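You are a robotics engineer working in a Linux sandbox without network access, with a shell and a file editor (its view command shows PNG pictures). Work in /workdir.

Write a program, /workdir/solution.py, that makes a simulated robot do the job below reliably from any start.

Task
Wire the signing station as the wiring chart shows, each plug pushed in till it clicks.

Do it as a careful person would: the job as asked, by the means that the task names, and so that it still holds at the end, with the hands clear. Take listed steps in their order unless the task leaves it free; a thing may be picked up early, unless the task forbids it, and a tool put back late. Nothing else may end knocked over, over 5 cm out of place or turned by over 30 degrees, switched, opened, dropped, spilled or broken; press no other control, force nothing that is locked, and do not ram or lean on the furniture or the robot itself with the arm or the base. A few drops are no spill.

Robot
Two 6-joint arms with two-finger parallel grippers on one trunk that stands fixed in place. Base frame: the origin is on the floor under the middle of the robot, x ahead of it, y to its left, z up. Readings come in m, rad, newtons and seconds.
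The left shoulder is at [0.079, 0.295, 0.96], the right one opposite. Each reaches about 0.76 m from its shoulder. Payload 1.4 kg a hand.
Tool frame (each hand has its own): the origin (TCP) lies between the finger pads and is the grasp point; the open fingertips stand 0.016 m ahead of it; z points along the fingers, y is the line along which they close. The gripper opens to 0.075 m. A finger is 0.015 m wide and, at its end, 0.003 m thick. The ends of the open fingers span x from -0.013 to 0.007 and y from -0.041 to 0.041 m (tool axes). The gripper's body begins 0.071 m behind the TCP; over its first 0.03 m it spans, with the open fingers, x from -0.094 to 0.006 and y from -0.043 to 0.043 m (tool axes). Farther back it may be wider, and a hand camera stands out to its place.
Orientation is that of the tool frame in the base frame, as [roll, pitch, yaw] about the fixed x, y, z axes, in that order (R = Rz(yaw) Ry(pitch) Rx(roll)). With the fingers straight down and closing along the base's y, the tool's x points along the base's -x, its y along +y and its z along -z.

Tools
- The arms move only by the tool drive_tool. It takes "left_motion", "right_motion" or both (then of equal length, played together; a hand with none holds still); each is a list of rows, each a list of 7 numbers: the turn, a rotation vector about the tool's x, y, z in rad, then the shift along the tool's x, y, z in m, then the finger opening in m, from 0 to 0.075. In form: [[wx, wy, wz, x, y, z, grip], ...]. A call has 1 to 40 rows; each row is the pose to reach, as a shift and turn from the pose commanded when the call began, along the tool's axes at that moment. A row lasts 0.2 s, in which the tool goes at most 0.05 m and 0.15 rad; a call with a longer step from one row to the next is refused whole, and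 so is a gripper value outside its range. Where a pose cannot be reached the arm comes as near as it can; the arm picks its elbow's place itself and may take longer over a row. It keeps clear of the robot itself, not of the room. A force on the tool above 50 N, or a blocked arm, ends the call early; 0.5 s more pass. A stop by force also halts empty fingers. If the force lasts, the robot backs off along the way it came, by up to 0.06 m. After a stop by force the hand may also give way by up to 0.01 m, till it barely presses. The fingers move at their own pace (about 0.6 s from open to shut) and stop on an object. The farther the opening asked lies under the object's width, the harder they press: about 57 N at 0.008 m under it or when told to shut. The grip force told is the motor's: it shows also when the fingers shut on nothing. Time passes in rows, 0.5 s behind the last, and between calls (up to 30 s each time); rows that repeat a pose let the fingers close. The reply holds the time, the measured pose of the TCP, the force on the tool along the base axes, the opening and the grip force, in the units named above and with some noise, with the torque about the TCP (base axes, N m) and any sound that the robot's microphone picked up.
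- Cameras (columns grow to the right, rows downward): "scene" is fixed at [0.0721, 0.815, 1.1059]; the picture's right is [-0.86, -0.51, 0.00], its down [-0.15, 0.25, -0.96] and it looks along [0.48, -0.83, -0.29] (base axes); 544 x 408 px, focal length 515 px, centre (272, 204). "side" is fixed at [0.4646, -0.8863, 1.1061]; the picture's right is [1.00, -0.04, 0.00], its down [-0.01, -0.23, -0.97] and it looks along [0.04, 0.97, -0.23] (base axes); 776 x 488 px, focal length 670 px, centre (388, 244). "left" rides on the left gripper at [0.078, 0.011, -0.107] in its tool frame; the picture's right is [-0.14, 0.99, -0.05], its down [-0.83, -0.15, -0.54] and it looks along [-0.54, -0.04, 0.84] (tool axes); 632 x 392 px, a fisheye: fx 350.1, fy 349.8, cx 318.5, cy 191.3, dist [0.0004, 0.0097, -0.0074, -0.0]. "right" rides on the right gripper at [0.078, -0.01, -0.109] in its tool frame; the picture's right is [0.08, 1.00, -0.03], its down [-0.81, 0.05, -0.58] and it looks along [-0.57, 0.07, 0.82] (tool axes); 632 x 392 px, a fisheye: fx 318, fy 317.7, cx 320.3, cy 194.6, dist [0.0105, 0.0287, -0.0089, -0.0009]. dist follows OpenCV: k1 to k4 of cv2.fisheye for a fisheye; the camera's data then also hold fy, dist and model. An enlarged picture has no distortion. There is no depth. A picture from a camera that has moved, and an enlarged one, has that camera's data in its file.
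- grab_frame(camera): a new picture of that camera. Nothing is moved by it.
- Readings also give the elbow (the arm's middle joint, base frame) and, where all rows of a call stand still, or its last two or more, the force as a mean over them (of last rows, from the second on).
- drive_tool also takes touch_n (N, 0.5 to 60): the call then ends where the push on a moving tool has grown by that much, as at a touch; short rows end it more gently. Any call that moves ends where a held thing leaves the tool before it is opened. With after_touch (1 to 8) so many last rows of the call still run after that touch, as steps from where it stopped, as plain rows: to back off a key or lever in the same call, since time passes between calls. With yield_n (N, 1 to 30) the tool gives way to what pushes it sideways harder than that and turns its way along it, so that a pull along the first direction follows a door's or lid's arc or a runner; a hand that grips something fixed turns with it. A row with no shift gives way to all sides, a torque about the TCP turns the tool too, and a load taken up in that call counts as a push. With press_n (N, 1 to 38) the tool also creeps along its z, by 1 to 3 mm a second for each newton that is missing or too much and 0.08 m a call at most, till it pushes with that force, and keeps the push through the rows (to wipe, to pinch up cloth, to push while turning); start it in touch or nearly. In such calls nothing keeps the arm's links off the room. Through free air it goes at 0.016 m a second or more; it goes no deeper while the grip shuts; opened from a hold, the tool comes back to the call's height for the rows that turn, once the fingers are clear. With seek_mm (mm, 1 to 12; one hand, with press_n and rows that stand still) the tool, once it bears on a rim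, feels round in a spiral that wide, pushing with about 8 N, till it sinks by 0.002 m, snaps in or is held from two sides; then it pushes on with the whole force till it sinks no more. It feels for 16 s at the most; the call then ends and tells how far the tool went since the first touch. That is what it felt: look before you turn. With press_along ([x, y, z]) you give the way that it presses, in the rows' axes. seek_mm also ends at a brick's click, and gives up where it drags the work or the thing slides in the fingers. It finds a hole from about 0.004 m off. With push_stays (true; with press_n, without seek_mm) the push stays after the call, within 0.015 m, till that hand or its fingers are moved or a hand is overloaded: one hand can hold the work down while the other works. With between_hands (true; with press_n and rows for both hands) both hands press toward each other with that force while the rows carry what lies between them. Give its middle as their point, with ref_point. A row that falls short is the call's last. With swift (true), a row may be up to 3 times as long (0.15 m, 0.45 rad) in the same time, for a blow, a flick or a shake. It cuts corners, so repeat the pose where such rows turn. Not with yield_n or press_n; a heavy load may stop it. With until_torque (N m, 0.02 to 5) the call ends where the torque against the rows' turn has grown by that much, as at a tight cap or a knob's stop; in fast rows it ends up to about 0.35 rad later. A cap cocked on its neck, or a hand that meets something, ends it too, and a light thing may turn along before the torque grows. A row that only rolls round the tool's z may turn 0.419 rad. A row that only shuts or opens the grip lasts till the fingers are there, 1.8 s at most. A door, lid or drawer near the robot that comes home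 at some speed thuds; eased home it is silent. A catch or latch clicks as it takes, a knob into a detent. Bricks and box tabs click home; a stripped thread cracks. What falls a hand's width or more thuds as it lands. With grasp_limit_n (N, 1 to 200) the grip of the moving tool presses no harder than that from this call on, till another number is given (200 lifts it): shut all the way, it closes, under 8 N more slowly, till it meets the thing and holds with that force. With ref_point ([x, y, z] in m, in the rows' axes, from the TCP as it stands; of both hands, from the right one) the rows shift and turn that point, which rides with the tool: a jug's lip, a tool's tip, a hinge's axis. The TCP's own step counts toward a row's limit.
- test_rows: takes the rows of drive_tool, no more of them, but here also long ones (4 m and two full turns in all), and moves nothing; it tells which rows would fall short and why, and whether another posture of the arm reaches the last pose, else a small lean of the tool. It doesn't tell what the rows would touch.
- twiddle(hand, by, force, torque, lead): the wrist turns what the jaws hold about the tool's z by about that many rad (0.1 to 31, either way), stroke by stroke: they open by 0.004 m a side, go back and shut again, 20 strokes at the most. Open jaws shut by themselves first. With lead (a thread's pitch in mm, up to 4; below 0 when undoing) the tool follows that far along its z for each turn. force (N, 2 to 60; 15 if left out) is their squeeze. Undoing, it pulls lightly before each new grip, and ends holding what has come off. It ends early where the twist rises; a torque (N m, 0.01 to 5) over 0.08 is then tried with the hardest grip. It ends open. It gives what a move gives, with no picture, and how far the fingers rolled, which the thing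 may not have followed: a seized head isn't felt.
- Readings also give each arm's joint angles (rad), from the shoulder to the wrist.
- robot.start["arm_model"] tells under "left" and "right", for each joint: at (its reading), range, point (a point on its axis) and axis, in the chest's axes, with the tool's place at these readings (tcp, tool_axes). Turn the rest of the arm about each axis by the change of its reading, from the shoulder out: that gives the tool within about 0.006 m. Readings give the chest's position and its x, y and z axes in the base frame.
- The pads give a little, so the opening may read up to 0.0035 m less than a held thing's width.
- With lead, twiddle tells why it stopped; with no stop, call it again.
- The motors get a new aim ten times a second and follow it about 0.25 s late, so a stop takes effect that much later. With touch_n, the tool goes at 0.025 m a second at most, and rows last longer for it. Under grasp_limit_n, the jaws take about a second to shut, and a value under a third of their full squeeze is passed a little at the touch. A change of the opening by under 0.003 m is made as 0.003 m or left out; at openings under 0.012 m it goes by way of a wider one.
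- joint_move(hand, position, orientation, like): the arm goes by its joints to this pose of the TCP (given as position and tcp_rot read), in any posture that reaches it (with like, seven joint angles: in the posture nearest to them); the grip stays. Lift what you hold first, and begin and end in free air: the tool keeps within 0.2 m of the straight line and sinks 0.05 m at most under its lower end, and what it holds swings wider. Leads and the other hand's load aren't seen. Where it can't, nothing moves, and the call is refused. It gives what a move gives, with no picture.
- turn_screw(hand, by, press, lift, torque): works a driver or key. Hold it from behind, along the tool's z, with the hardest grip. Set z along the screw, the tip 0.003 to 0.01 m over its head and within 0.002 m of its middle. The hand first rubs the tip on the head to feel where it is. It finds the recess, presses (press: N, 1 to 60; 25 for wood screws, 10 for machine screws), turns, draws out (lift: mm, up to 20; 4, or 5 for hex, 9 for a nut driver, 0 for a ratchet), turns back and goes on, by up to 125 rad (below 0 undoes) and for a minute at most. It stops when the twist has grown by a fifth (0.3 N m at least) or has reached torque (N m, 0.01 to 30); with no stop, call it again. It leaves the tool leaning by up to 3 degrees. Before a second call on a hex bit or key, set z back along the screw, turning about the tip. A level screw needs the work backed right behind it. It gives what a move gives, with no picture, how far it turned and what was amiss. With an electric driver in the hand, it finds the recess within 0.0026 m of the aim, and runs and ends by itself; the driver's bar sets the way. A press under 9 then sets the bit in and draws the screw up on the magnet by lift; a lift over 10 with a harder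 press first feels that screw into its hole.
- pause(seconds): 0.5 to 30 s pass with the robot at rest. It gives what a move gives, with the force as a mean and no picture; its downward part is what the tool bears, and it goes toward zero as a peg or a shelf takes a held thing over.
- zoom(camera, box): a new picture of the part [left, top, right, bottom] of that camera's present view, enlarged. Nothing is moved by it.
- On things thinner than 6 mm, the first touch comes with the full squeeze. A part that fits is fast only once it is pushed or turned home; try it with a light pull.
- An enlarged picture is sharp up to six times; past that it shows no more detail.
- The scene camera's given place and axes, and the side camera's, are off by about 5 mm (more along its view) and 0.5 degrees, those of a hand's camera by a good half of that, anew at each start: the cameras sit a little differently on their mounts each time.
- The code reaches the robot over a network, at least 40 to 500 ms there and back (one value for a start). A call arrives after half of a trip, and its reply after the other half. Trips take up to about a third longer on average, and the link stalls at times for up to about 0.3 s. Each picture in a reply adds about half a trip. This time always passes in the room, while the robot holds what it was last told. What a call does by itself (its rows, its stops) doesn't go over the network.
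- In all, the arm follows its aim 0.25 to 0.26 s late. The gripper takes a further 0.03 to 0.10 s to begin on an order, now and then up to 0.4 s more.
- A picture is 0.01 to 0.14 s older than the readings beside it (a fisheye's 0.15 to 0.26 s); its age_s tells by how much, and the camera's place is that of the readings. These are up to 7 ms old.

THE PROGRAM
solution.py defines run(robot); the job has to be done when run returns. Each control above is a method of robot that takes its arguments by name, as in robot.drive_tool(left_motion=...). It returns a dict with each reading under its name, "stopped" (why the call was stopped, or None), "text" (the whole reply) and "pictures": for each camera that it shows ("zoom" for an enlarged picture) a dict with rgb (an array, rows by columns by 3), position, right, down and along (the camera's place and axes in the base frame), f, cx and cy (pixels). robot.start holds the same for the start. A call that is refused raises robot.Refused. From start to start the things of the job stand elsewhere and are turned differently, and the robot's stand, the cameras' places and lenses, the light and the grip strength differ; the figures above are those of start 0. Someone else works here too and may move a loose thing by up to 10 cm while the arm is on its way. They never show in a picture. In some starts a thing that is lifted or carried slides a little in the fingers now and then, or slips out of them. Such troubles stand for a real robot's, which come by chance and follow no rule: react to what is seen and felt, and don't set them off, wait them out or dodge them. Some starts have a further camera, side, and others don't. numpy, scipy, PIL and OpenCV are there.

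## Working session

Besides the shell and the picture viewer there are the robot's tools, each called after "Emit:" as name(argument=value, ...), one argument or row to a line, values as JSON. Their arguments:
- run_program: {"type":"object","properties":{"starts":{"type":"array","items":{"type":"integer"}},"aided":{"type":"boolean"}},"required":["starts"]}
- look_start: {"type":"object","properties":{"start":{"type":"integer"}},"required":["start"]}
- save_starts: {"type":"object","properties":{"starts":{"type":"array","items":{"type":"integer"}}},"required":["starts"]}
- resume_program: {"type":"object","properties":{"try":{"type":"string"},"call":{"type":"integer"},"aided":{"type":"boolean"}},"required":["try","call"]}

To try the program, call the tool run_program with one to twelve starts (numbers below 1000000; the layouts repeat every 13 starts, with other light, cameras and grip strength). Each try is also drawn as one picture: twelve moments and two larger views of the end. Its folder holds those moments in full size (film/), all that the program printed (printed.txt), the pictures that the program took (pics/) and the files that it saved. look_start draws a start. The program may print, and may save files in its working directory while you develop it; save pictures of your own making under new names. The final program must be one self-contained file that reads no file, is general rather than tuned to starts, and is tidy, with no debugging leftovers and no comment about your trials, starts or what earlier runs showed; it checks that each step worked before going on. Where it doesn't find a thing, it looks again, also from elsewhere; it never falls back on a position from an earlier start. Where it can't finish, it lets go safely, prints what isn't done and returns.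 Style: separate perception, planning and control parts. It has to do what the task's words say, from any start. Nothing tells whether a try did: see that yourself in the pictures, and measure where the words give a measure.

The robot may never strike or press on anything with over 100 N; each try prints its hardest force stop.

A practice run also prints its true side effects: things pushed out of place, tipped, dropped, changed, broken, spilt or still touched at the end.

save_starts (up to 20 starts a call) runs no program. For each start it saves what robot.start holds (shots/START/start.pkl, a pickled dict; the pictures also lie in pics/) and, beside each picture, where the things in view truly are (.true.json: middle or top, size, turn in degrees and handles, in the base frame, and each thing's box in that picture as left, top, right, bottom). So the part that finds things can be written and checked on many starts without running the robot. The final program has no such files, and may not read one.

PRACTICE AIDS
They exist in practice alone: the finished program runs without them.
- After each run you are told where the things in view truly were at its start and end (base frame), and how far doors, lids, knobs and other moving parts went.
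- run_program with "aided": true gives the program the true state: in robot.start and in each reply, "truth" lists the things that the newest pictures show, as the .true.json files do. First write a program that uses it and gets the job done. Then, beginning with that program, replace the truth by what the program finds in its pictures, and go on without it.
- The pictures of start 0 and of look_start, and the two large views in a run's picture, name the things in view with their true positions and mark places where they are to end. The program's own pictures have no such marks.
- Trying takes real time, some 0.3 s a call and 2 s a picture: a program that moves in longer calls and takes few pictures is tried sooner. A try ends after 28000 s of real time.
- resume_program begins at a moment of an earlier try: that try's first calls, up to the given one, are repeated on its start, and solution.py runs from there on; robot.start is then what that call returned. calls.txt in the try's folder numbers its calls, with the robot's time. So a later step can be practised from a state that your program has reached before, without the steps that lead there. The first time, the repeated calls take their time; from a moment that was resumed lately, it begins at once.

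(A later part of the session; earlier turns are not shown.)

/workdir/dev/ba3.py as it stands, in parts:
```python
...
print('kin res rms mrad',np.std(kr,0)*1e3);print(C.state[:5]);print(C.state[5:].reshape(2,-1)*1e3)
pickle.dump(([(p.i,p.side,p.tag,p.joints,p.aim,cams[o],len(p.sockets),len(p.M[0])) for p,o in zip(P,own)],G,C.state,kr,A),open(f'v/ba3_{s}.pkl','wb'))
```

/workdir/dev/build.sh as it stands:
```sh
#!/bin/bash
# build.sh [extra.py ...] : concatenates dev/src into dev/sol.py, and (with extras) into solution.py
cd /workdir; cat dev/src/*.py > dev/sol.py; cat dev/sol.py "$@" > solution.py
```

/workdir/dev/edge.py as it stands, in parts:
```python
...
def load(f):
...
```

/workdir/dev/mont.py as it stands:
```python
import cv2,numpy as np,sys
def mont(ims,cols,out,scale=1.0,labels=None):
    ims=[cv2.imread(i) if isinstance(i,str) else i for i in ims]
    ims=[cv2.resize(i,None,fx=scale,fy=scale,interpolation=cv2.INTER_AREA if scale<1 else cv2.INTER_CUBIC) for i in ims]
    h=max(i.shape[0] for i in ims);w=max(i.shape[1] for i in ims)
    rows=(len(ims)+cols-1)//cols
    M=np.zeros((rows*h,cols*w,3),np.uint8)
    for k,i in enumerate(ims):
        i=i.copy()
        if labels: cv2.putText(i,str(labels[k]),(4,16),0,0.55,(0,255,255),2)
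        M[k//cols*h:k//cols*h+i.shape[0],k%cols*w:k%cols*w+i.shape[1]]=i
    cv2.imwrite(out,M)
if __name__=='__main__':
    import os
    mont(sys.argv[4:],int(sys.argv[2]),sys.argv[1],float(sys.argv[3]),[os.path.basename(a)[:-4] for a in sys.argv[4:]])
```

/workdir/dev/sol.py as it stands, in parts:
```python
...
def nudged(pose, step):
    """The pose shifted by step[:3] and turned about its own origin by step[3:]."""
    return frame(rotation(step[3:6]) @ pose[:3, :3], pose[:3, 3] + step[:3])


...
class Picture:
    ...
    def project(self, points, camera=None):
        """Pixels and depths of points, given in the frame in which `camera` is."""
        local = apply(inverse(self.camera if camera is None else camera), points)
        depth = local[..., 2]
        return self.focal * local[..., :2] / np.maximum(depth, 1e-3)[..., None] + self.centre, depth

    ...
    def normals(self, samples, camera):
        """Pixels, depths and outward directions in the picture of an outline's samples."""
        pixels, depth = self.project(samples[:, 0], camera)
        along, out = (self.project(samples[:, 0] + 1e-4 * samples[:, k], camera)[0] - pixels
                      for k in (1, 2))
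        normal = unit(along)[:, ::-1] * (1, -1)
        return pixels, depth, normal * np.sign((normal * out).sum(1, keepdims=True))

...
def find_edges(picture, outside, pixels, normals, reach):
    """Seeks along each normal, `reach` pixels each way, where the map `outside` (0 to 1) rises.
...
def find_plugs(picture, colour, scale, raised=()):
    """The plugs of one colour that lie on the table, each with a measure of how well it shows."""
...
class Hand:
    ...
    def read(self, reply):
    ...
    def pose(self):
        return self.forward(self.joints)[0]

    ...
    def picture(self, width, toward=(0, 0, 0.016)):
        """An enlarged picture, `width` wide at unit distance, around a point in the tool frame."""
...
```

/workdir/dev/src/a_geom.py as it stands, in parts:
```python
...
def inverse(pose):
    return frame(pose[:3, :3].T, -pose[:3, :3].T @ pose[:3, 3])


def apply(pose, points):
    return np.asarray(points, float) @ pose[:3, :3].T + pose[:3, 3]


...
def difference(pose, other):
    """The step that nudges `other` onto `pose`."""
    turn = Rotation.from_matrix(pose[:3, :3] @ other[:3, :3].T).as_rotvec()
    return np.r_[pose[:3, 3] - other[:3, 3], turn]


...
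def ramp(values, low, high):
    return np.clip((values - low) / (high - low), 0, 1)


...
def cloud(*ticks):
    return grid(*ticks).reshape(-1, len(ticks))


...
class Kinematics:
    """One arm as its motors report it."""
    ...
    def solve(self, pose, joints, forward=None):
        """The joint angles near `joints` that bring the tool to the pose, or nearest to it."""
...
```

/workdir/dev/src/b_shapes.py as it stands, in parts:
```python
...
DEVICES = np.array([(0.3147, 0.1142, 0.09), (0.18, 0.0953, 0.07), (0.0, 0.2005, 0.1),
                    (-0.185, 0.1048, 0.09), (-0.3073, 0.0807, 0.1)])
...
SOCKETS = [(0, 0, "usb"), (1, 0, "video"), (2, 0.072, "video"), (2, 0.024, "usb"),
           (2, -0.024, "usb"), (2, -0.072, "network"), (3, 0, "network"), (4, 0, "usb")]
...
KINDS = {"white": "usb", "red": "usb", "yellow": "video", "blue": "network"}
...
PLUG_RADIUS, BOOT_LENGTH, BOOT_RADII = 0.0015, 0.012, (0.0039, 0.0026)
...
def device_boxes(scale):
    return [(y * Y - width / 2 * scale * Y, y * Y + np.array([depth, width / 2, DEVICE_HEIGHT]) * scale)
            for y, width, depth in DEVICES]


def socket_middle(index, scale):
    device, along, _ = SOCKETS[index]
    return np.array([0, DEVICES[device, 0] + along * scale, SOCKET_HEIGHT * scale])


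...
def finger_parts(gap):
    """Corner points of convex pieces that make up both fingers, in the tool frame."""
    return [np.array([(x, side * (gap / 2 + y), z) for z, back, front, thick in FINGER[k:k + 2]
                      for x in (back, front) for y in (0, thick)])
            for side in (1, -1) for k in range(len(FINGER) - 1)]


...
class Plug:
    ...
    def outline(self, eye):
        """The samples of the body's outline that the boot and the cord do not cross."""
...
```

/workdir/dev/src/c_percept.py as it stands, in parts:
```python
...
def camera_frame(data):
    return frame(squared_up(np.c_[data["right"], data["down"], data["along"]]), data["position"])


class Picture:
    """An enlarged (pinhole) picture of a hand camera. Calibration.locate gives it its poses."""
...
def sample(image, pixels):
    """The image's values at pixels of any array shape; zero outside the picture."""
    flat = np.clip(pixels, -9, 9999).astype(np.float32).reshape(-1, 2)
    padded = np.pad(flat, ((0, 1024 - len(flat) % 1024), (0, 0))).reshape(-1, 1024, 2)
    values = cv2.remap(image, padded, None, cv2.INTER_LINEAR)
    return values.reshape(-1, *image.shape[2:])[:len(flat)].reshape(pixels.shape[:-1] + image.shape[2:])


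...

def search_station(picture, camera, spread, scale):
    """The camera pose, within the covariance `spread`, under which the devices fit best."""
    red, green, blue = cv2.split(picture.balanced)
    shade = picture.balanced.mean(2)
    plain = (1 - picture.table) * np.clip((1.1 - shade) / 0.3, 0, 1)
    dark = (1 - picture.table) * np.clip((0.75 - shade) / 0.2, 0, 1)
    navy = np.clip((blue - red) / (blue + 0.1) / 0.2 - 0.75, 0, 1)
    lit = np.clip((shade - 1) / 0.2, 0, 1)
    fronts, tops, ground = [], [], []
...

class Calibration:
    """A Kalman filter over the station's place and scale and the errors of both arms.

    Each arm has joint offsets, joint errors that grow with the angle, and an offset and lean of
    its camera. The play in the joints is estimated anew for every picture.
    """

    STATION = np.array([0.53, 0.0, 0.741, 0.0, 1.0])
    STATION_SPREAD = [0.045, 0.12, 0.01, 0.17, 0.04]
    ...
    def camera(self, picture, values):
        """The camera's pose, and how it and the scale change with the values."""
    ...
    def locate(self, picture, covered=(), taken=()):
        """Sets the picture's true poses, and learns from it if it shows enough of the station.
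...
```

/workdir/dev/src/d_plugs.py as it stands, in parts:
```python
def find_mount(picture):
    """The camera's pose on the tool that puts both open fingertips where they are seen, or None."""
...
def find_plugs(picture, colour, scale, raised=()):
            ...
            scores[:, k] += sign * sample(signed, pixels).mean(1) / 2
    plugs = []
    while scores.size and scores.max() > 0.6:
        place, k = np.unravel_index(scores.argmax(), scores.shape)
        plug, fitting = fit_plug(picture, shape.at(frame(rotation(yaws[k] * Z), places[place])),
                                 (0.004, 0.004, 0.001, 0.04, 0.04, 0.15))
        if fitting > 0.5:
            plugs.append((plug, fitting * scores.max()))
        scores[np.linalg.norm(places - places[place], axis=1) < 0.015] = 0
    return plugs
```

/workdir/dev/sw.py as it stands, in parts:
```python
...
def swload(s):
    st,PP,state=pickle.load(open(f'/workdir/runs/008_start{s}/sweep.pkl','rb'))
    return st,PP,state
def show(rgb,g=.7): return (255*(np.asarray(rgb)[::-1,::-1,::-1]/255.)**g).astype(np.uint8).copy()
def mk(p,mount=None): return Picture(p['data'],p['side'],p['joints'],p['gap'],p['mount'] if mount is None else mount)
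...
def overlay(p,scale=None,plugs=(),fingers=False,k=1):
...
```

View /workdir/v/a.png

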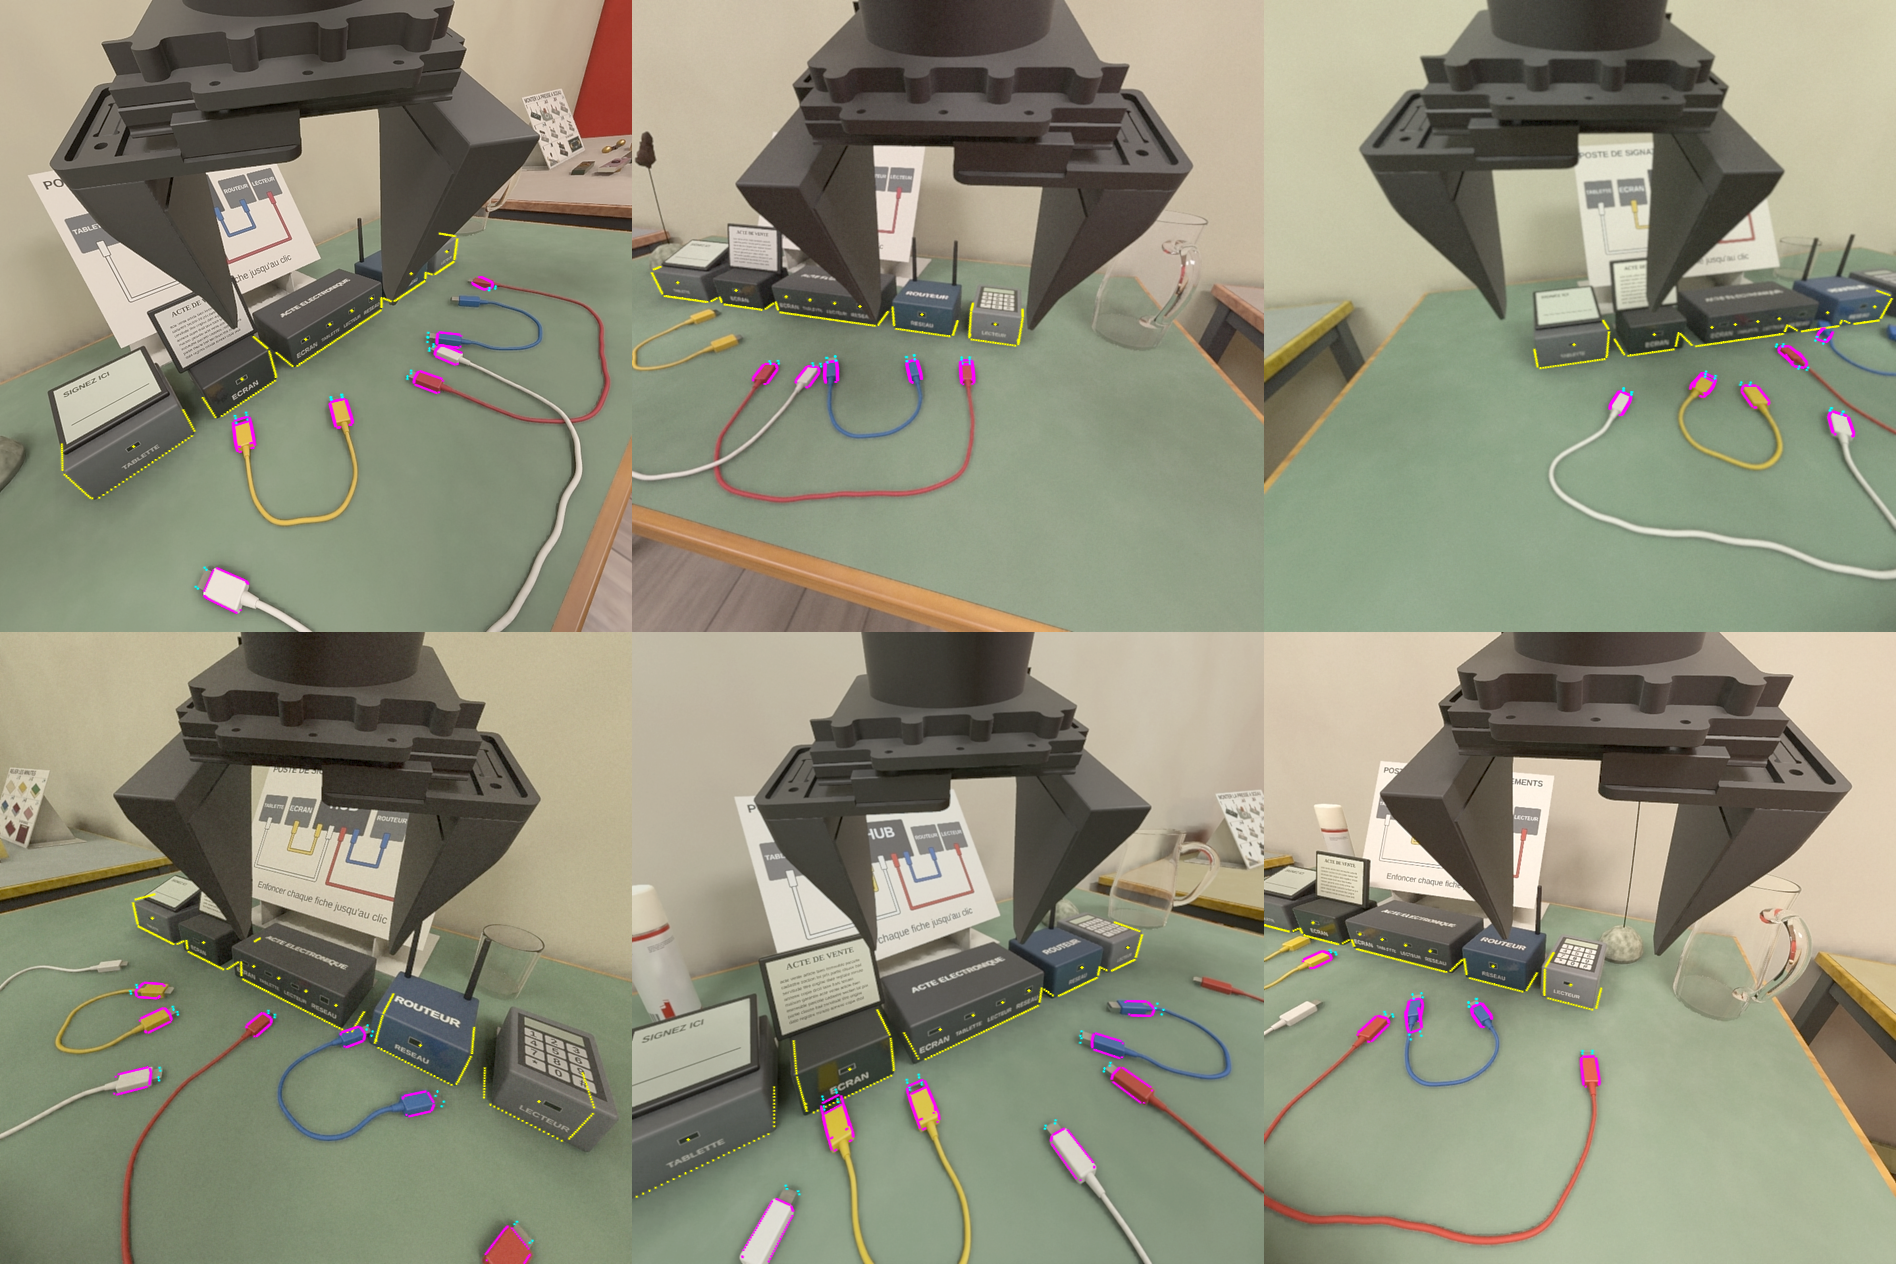

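```bash
cd /workdir && export OMP_NUM_THREADS=1 OPENBLAS_NUM_THREADS=1 && python3 - <<'E'
import sys; sys.path.insert(0,'dev')
from sw import *
ims=[]
for s,i in ((2,0),(2,1),(2,12),(11,1)):
    st,PP,state=swload(s);p=mk(PP[i])
    red, green, blue = cv2.split(p.balanced);shade=p.balanced.mean(2)
    navy = np.clip((blue - red) / (blue + 0.1) / 0.2 - 0.75, 0, 1)
    g=np.log(cv2.GaussianBlur(p.grey,(0,0),.6)+8);th=cv2.morphologyEx(g,cv2.MORPH_TOPHAT,np.ones((7,7)))
    ims+=[show(p.rgb)[180:560],show(255*np.dstack([ramp(shade,.75,.55),p.table,navy]),1)[180:560],show(255*np.dstack([ramp(cv2.GaussianBlur(th,(0,0),1.5),0.03,.15)]*3),1)[180:560]]
mont(ims,3,'v/a.png',1)
E
```

```text
(no output)
```

View /workdir/v/a.png

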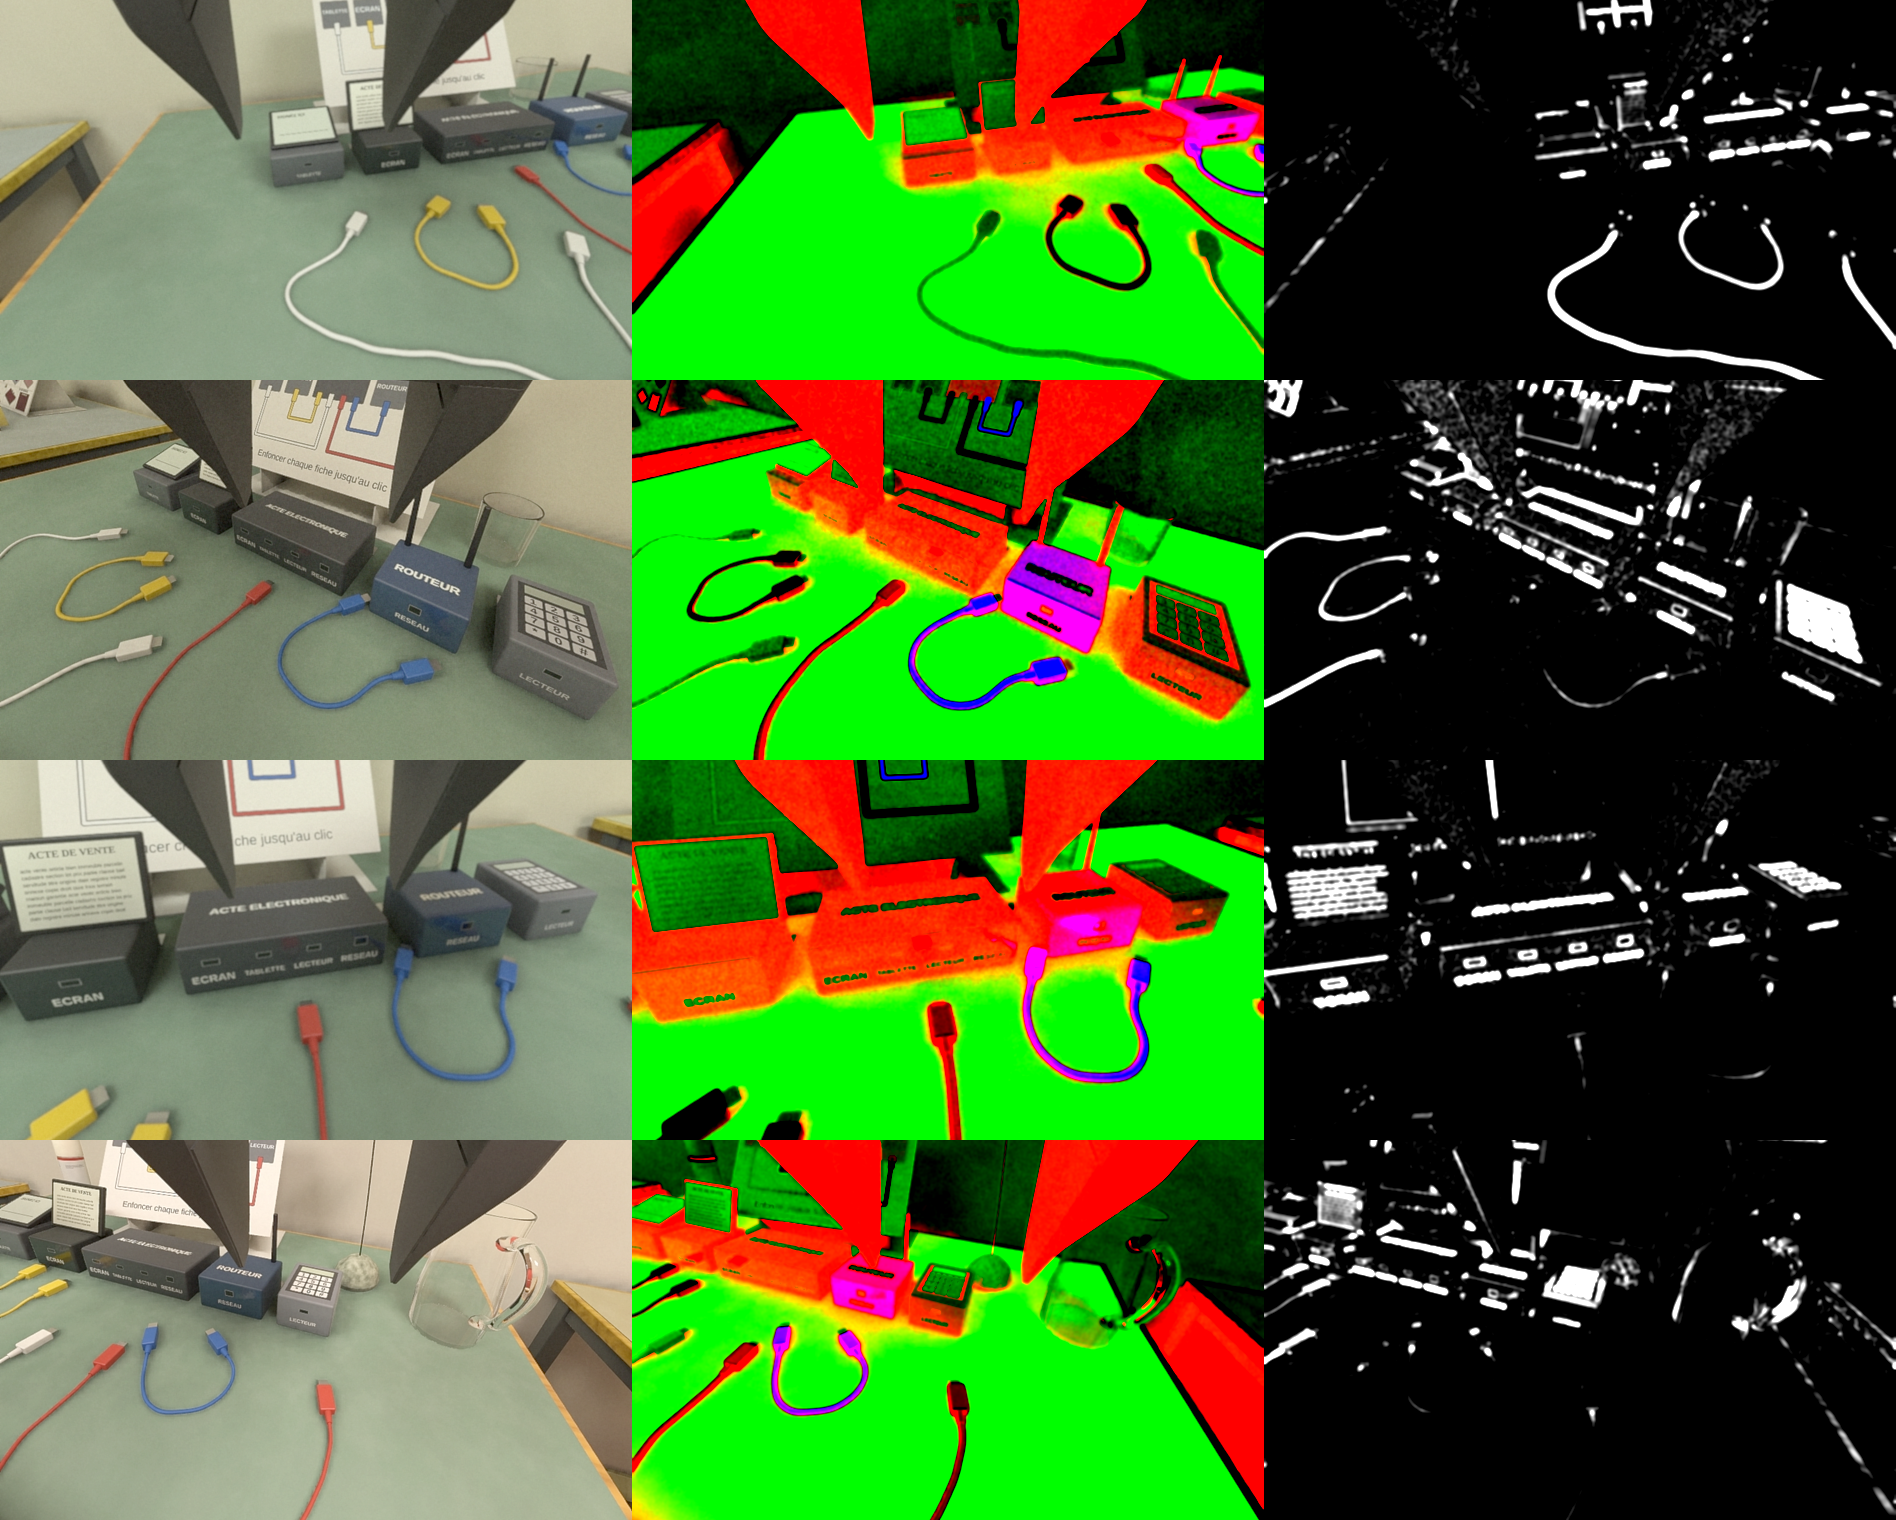

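```bash
cd /workdir && export OMP_NUM_THREADS=1 OPENBLAS_NUM_THREADS=1 && python3 - <<'E'
t=open('/workdir/dev/src/c_percept.py').read()
a=t.index('def search_station');b=t.index('class Calibration')
new='''def station_cues(picture, scale):
    """Pairs of a map of the picture (0 to 1) and the station's points at which it should be high."""
    red, _, blue = cv2.split(picture.balanced)
    shade = picture.balanced.mean(2)
    plain, dark = ((1 - picture.table) * ramp(shade, *limits) for limits in ((1.1, 0.8), (0.75, 0.55)))
    navy = ramp((blue - red) / (blue + 0.1), 0.15, 0.35)
    strokes = cv2.morphologyEx(np.log(cv2.GaussianBlur(picture.grey, (0, 0), 0.6) + 8),
                               cv2.MORPH_TOPHAT, np.ones((7, 7)))
    lettering = ramp(cv2.GaussianBlur(strokes, (0, 0), 0.006 * picture.focal), 0.03, 0.15)
    fronts, tops, ground = [], [], []
    for low, high in device_boxes(scale):
        ys = np.linspace(low[1] + 0.005, high[1] - 0.005, int((high[1] - low[1]) / 0.015))
        fronts.append(cloud(0, ys, (0.005, 0.047)))
        tops.append(cloud((0.012, 0.025), ys, high[2]))
        ground.append(cloud((-0.006, -0.025), ys, 0))
    ground.append(cloud((0, 0.02), (0.39, 0.41, -0.365, -0.385), 0))
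    below = np.array([socket_middle(k, scale) * Y for k in range(len(SOCKETS))])[:, None]
    labels = below + cloud(0, np.linspace(-0.017, 0.017, 8), 0.0168) * scale
    blanks = below + np.r_[cloud(0, (-0.024, 0.024), 0.0168), cloud(0, (-0.012, 0.012), (0.007, 0.027))] * scale
    screen = cloud(0.062, DEVICES[1, 0] + np.linspace(-0.035, 0.035, 5), (0.075, 0.095, 0.115))
    return [(picture.table, np.concatenate(ground)), (plain, np.r_[fronts[0], fronts[4]]),
            (dark * (1 - navy), np.concatenate(fronts[1:3] + tops[1:3])),
            (navy, np.r_[fronts[3], tops[3]]), (ramp(shade, 0.9, 1.2), screen),
            (lettering, np.concatenate(labels)), (plain * (1 - lettering), np.concatenate(blanks))]


def search_station(picture, camera, spread, scale):
    """The step of the camera, within the covariance `spread`, under which the devices fit best."""
    cues = [((2.5 * cue - 1.5) * picture.free, points) for cue, points in station_cues(picture, scale)]
    random, root = np.random.default_rng(0), np.linalg.cholesky(spread + 1e-10 * np.eye(6))

    def rate(draws):
        steps = draws @ root.T
        axes = np.float32(Rotation.from_rotvec(steps[:, 3:]).as_matrix() @ camera[:3, :3])
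        score = -(draws ** 2).sum(1)
        for cue, points in cues:
            local = np.float32(points - (camera[:3, 3] + steps[:, None, :3])) @ axes
            pixels = picture.focal * local[..., :2] / np.maximum(local[..., 2:], 1e-3)
            score += sample(cue, pixels + picture.centre).sum(1)
        return score

    draws = 1.3 * random.normal(size=(6000, 6))
    draws = draws[np.argsort(-rate(draws))[:300]]
    scores = rate(draws)
    for round_ in range(60):
        leaders = np.argsort(-scores)[random.integers(300 - 5 * round_, size=300)]
        first, second = draws[random.integers(300, size=(2, 300))]
        trials = draws[leaders] + random.uniform(0.05, 0.7, (300, 1)) * (first - second)
        rated = rate(trials)
        draws[rated > scores] = trials[rated > scores]
        scores = np.maximum(scores, rated)
    return root @ draws[scores.argmax()], scores.max()


'''
t=t[:a]+new+t[b:]
open('/workdir/dev/src/c_percept.py','w').write(t)
t=open('/workdir/dev/src/d_plugs.py').read()
t=t.replace("axis=1) < 0.015] = 0","axis=1) < 0.012] = 0\n        scores[(np.abs(apply(inverse(plug.pose), places)) < (0.035, 0.012, 1)).all(1) & (fitting > 0.5)] = 0")
open('/workdir/dev/src/d_plugs.py','w').write(t)
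E
dev/build.sh; cat >> dev/sw.py <<'E'
def oldload(f):
    LOG=pickle.load(open(f,'rb'));st=LOG[0]['r'];K={s:Kinematics(st,s) for s in ('left','right')};P=[];last={}
    for e in LOG:
        if e['kind']=='move': last[e['side']]=e['r']
        if e['kind']=='pic' and e['box'] is not None and e['cam'] in K:
            s=e['cam'];mount=inverse(K[s].tool)@camera_frame(st['pictures'][s])
            q=K[s].solve(camera_frame(e['pic'])@inverse(mount),np.array(last[s][s+'_joint angles'])[Kinematics.JOINTS])
            P.append(dict(data=e['pic'],side=s,joints=q,gap=last[s][s+'_finger_gap'],mount=mount,tag=e['tag']))
    return st,P
def startpic(st,side,f=287,tilt=0):
    d=st['pictures'][side];K=Kinematics(st,side);A=np.array([[d['f'],0,d['cx']-.5],[0,d.get('fy',d['f']),d['cy']-.5],[0,0,1.]]);B=np.array([[f,0,315.5],[0,f,315.5],[0,0,1.]])
    m=cv2.fisheye.initUndistortRectifyMap(A,np.array(d['dist'],float),np.eye(3),B,(632,632),cv2.CV_32FC1)
    p=Picture(dict(rgb=cv2.remap(d['rgb'],*m,cv2.INTER_CUBIC,borderMode=cv2.BORDER_REPLICATE),f=f,cx=316,cy=316),side,K.rest,st[side+'_finger_gap'],inverse(K.tool)@camera_frame(d))
    p.free&=cv2.remap(np.ones(d['rgb'].shape[:2],np.uint8),*m,cv2.INTER_NEAREST);p.room=cv2.distanceTransform(p.free,cv2.DIST_L2,3);return p
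def cal(st): return Calibration({a:Kinematics(st,a) for a in ('left','right')})
E
python3 - <<'E'
import sys; sys.path.insert(0,'dev')
from sw import *
for s in (1,2,3,5,7,9,11,12):
    st,P=oldload(f'runs/007_start{s}/log.pkl');o=[]
    for p in P[:2]:
        C=cal(st);p=mk(p);t=time.time();ok=C.locate(p);o.append(f"{ok} sc{p.score:.0f} {p.stats[0]}/{p.stats[2]} {C.state[:5]}")
    print(s,' | '.join(o),round(time.time()-t,2))
D=[]
for s in range(20):
    st=pickle.load(open(f'shots/{s}/start.pkl','rb'));o=[]
    for side in ('left','right'):
        p=startpic(st,side);C=cal(st);ok=C.locate(p);o.append(f"{ok} sc{p.score:.0f} {p.stats[0]}/{p.stats[2]} {C.state[:5]}")
        p=startpic(st,side,700);m=find_mount(p)
        if m is not None: D.append(np.r_[side=='left',difference(m,p.mount)*1e3])
    print(s,' | '.join(o))
D=np.array(D);print(len(D),D.mean(0),D.std(0))
E
```

```text
1 True sc153 211/287 [0.523 0.049 0.748 0.229 0.991] | True sc179 214/266 [0.516 0.036 0.745 0.16  0.988] 0.35
2 True sc146 187/243 [ 0.488 -0.121  0.742 -0.165  0.969] | True sc163 249/309 [ 0.482 -0.122  0.747 -0.161  0.971] 0.35
3 True sc137 137/208 [0.559 0.16  0.745 0.261 1.022] | True sc145 160/221 [0.535 0.169 0.74  0.228 0.997] 0.34
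5 True sc135 181/220 [ 0.512 -0.117  0.744 -0.222  1.011] | True sc162 247/317 [ 0.503 -0.106  0.751 -0.192  1.016] 0.35
7 True sc157 234/292 [0.527 0.133 0.748 0.091 1.   ] | True sc133 144/232 [0.546 0.142 0.743 0.121 0.997] 0.33
9 True sc147 183/275 [ 0.52  -0.066  0.748 -0.034  1.019] | True sc180 257/315 [ 0.478 -0.08   0.739 -0.063  0.99 ] 0.35
11 True sc158 174/314 [0.47  0.131 0.736 0.127 1.013] | True sc125 141/256 [0.476 0.121 0.74  0.097 0.999] 0.36
12 True sc168 236/287 [0.528 0.006 0.738 0.05  0.98 ] | True sc162 202/269 [0.546 0.009 0.744 0.083 0.984] 0.34
0 True sc119 128/151 [0.552 0.105 0.738 0.228 1.006] | True sc62 42/42 [0.544 0.072 0.742 0.157 0.999]
1 True sc106 132/196 [0.519 0.045 0.748 0.229 0.991] | True sc112 164/199 [0.516 0.032 0.744 0.149 0.987]
2 True sc65 65/87 [ 0.522 -0.15   0.743 -0.118  1.006] | True sc125 197/243 [ 0.481 -0.123  0.747 -0.153  0.971]
3 True sc82 117/169 [0.557 0.163 0.745 0.245 1.018] | True sc48 49/59 [0.54  0.171 0.743 0.213 0.998]
4 True sc97 149/209 [0.519 0.145 0.751 0.113 1.011] | True sc86 94/104 [0.522 0.161 0.747 0.213 1.009]
5 True sc79 138/190 [ 0.51  -0.114  0.742 -0.225  1.013] | True sc119 181/232 [ 0.5   -0.104  0.749 -0.165  1.016]
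6 True sc131 156/224 [0.508 0.135 0.745 0.149 1.003] | True sc103 98/149 [0.503 0.154 0.747 0.137 0.989]
7 True sc125 185/236 [0.528 0.137 0.746 0.108 0.998] | True sc70 74/97 [0.544 0.167 0.744 0.094 0.992]
8 True sc131 176/200 [0.507 0.015 0.746 0.049 1.   ] | True sc115 174/190 [ 0.526  0.003  0.746 -0.009  0.997]
9 True sc73 76/92 [ 0.522 -0.057  0.739 -0.078  1.004] | True sc127 197/238 [ 0.479 -0.077  0.741 -0.043  0.99 ]
10 True sc91 129/167 [ 0.501 -0.041  0.744  0.079  1.009] | True sc139 216/250 [ 0.491 -0.06   0.739  0.001  1.015]
11 True sc149 142/237 [0.467 0.123 0.737 0.157 1.   ] | True sc73 60/86 [0.508 0.139 0.741 0.064 1.   ]
12 True sc129 167/203 [0.531 0.008 0.737 0.059 0.983] | True sc92 133/160 [0.543 0.008 0.744 0.08  0.988]
13 True sc116 153/187 [0.543 0.107 0.74  0.229 1.01 ] | False sc61 9/65 [0.53  0.    0.741 0.    1.   ]
14 True sc83 109/151 [0.544 0.059 0.739 0.205 0.997] | True sc117 161/191 [0.52  0.035 0.742 0.144 0.988]
15 True sc104 159/221 [ 0.486 -0.109  0.741 -0.164  0.976] | True sc136 251/301 [ 0.479 -0.121  0.747 -0.148  0.971]
16 True sc108 134/220 [0.559 0.166 0.742 0.235 1.005] | True sc42 51/60 [0.539 0.168 0.743 0.216 0.999]
17 True sc116 167/230 [0.526 0.14  0.749 0.114 1.012] | True sc103 104/132 [0.525 0.165 0.748 0.211 1.003]
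18 True sc90 137/153 [ 0.505 -0.11   0.748 -0.23   1.011] | True sc115 200/245 [ 0.505 -0.102  0.746 -0.165  1.016]
19 True sc99 132/223 [0.516 0.128 0.743 0.153 1.001] | True sc58 60/78 [0.516 0.131 0.741 0.175 1.003]
32 [ 0.562 -1.313 -0.067  2.338  0.053  0.089 -0.108] [0.496 2.328 1.879 2.763 2.35  0.835 2.961]
```

```bash
cd /workdir && export OMP_NUM_THREADS=1 OPENBLAS_NUM_THREADS=1 && sed -i 's/for x in (back, front) for y in (0, thick)\])/for x in (back, front) for y in (0.0006, 0.0006 + thick)])/' dev/src/b_shapes.py && dev/build.sh && cat > dev/pd.py <<'E'
import sys; sys.path.insert(0,'dev')
from sw import *
import sol
from scipy.optimize import least_squares
ims=[]
for s,sc in ((0,1.004),(2,.966),(11,1.054)):
    st,PP,state=swload(s);L,G,_,_,_=pickle.load(open(f'v/ba3_{s}.pkl','rb'));groups=[]
    for i,side,tag,q,aim,cam,ns,nm in L:
        if tag=='s' or nm<60: continue
        p=mk(PP[i]);p.camera=cam
        for c in KINDS:
            for g,ql in find_plugs(p,c,sc):
                smp=g.outline(cam[:3,3]);u,d,n=p.normals(smp,cam)
                if ql<.7 or p.focal/d.mean()<1500 or sample(p.room,u).min()<3: continue
                o,f=find_edges(p,1-p.colours[c],u,n,np.maximum(.001*p.focal/d,1.5))
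                for gr in groups:
                    if gr[0][0].colour==c and np.linalg.norm(gr[0][0].middle-g.middle)<.008: break
                else: gr=[];groups.append(gr)
                loc=smp.copy();loc[:,0]-=g.middle;loc=loc@g.pose[:3,:3]
                core=(loc[:,0]-PLUG_RADIUS*sc*loc[:,2])/(g.half-PLUG_RADIUS*sc)
                gr.append((g,cam,p.focal,p.centre,core[f],loc[f,2],(u+o[:,None]*n)[f],n[f],i))
    for gr in groups:
        if len(gr)<3: continue
        g=gr[0][0]
        def res(v):
            R=[v[10:]/1.,[(v[9]-1.5)*.5]]
            for k,(_,cam,f,c,core,out,U,n,i) in enumerate(gr):
                pt=apply(inverse(cam)@nudged(g.pose,v[:6]*np.repeat([1e-3,1e-2],3)+np.r_[v[10+3*k:13+3*k]*1e-3,0,0,0]),(core*(v[6:9]/2-v[9])+v[9]*out)*sc*1e-3)
                R.append(((f*pt[:,:2]/pt[:,2:]+c-U)*n).sum(1)/.4)
            return np.concatenate(R)
        r=least_squares(res,np.r_[np.zeros(6),2e3*g.half/sc,1.5,np.zeros(3*len(gr))],loss='cauchy');v=r.x;P=nudged(g.pose,v[:6]*np.repeat([1e-3,1e-2],3))
        print(s,g.colour,len(gr),'LWH r',v[6:10].round(2),'z-h/2',round(P[2,3]*1e3-v[8]*sc/2,2),'tilt',np.degrees(P[2,:2]).round(1),'res',round(np.median(abs(r.fun))*.4,2))
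        for e in sorted(gr,key=lambda e:-e[2]/np.linalg.norm(e[1][:3,3]-g.middle))[:1]:
            p=mk(PP[e[-1]]);p.camera=e[1];u,d=p.project(g.middle);im=overlay(p,None,[e[0]],k=2);u=(631-u)*2;w=int(2*.032*p.focal/d);ims.append(cv2.resize(cv2.getRectSubPix(im,(2*w,2*w),tuple(u)),(310,310)))
mont(ims,6,'v/a.png',1)
E
python3 dev/pd.py
```

```text
0 yellow 9 LWH r [30.31 19.93 11.07  1.53] z-h/2 -0.96 tilt [-0.1  0.1] res 0.05
0 red 8 LWH r [30.58 17.23 10.83  2.09] z-h/2 -1.38 tilt [-0.2  0.3] res 0.05
0 white 7 LWH r [30.38 17.29 10.43  1.84] z-h/2 -1.01 tilt [ 0.  -1.1] res 0.04
0 blue 7 LWH r [30.45 15.31 14.13  2.35] z-h/2 -1.92 tilt [-0.3 -0.7] res 0.09
0 yellow 9 LWH r [30.52 20.03 11.18  1.63] z-h/2 -1.36 tilt [-0.3 -0.3] res 0.05
0 red 7 LWH r [30.15 16.96 10.7   1.94] z-h/2 -0.98 tilt [-0.4  0.5] res 0.06
0 blue 8 LWH r [30.23 15.06 13.48  1.65] z-h/2 -1.69 tilt [-0.2 -0.4] res 0.07
2 white 7 LWH r [30.4  17.1  10.4   1.75] z-h/2 -0.15 tilt [-0.4 -0.5] res 0.04
2 yellow 9 LWH r [30.34 19.92 11.27  1.78] z-h/2 0.11 tilt [-0.2 -0.5] res 0.05
2 yellow 9 LWH r [30.39 20.08 11.38  1.74] z-h/2 -0.56 tilt [-0.4  0.3] res 0.06
2 white 3 LWH r [30.25 16.98 10.51  1.56] z-h/2 -0.87 tilt [-0.2  0.5] res 0.05
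2 red 17 LWH r [30.72 17.29 11.    2.37] z-h/2 -1.94 tilt [-0.2  0.1] res 0.08
2 blue 10 LWH r [30.4  14.86 13.31  1.29] z-h/2 -1.72 tilt [-0.2  0.2] res 0.07
2 blue 11 LWH r [29.75 15.2  12.57  1.  ] z-h/2 -1.22 tilt [ 0.3 -0. ] res 0.14
2 red 4 LWH r [30.57 17.12 10.74  2.16] z-h/2 -1.59 tilt [-0.2  0.6] res 0.05
11 white 8 LWH r [30.43 17.11 10.39  1.91] z-h/2 -0.72 tilt [-0.2 -0.8] res 0.04
11 white 4 LWH r [30.49 17.17 10.61  1.84] z-h/2 -1.23 tilt [-0.3 -0.2] res 0.04
11 red 7 LWH r [30.6  17.24 10.84  2.15] z-h/2 -1.4 tilt [-0.3  0.1] res 0.06
11 blue 10 LWH r [30.64 15.26 13.69  2.07] z-h/2 -1.14 tilt [-0.7  0.3] res 0.07
11 yellow 10 LWH r [30.55 20.1  11.29  1.83] z-h/2 -1.46 tilt [-0.4 -0.1] res 0.06
11 yellow 4 LWH r [30.06 19.65 10.85  0.96] z-h/2 -1.06 tilt [-0.6 -0.4] res 0.06
11 blue 9 LWH r [30.18 14.87 13.38  1.37] z-h/2 -0.99 tilt [-0.1  0.5] res 0.06
```

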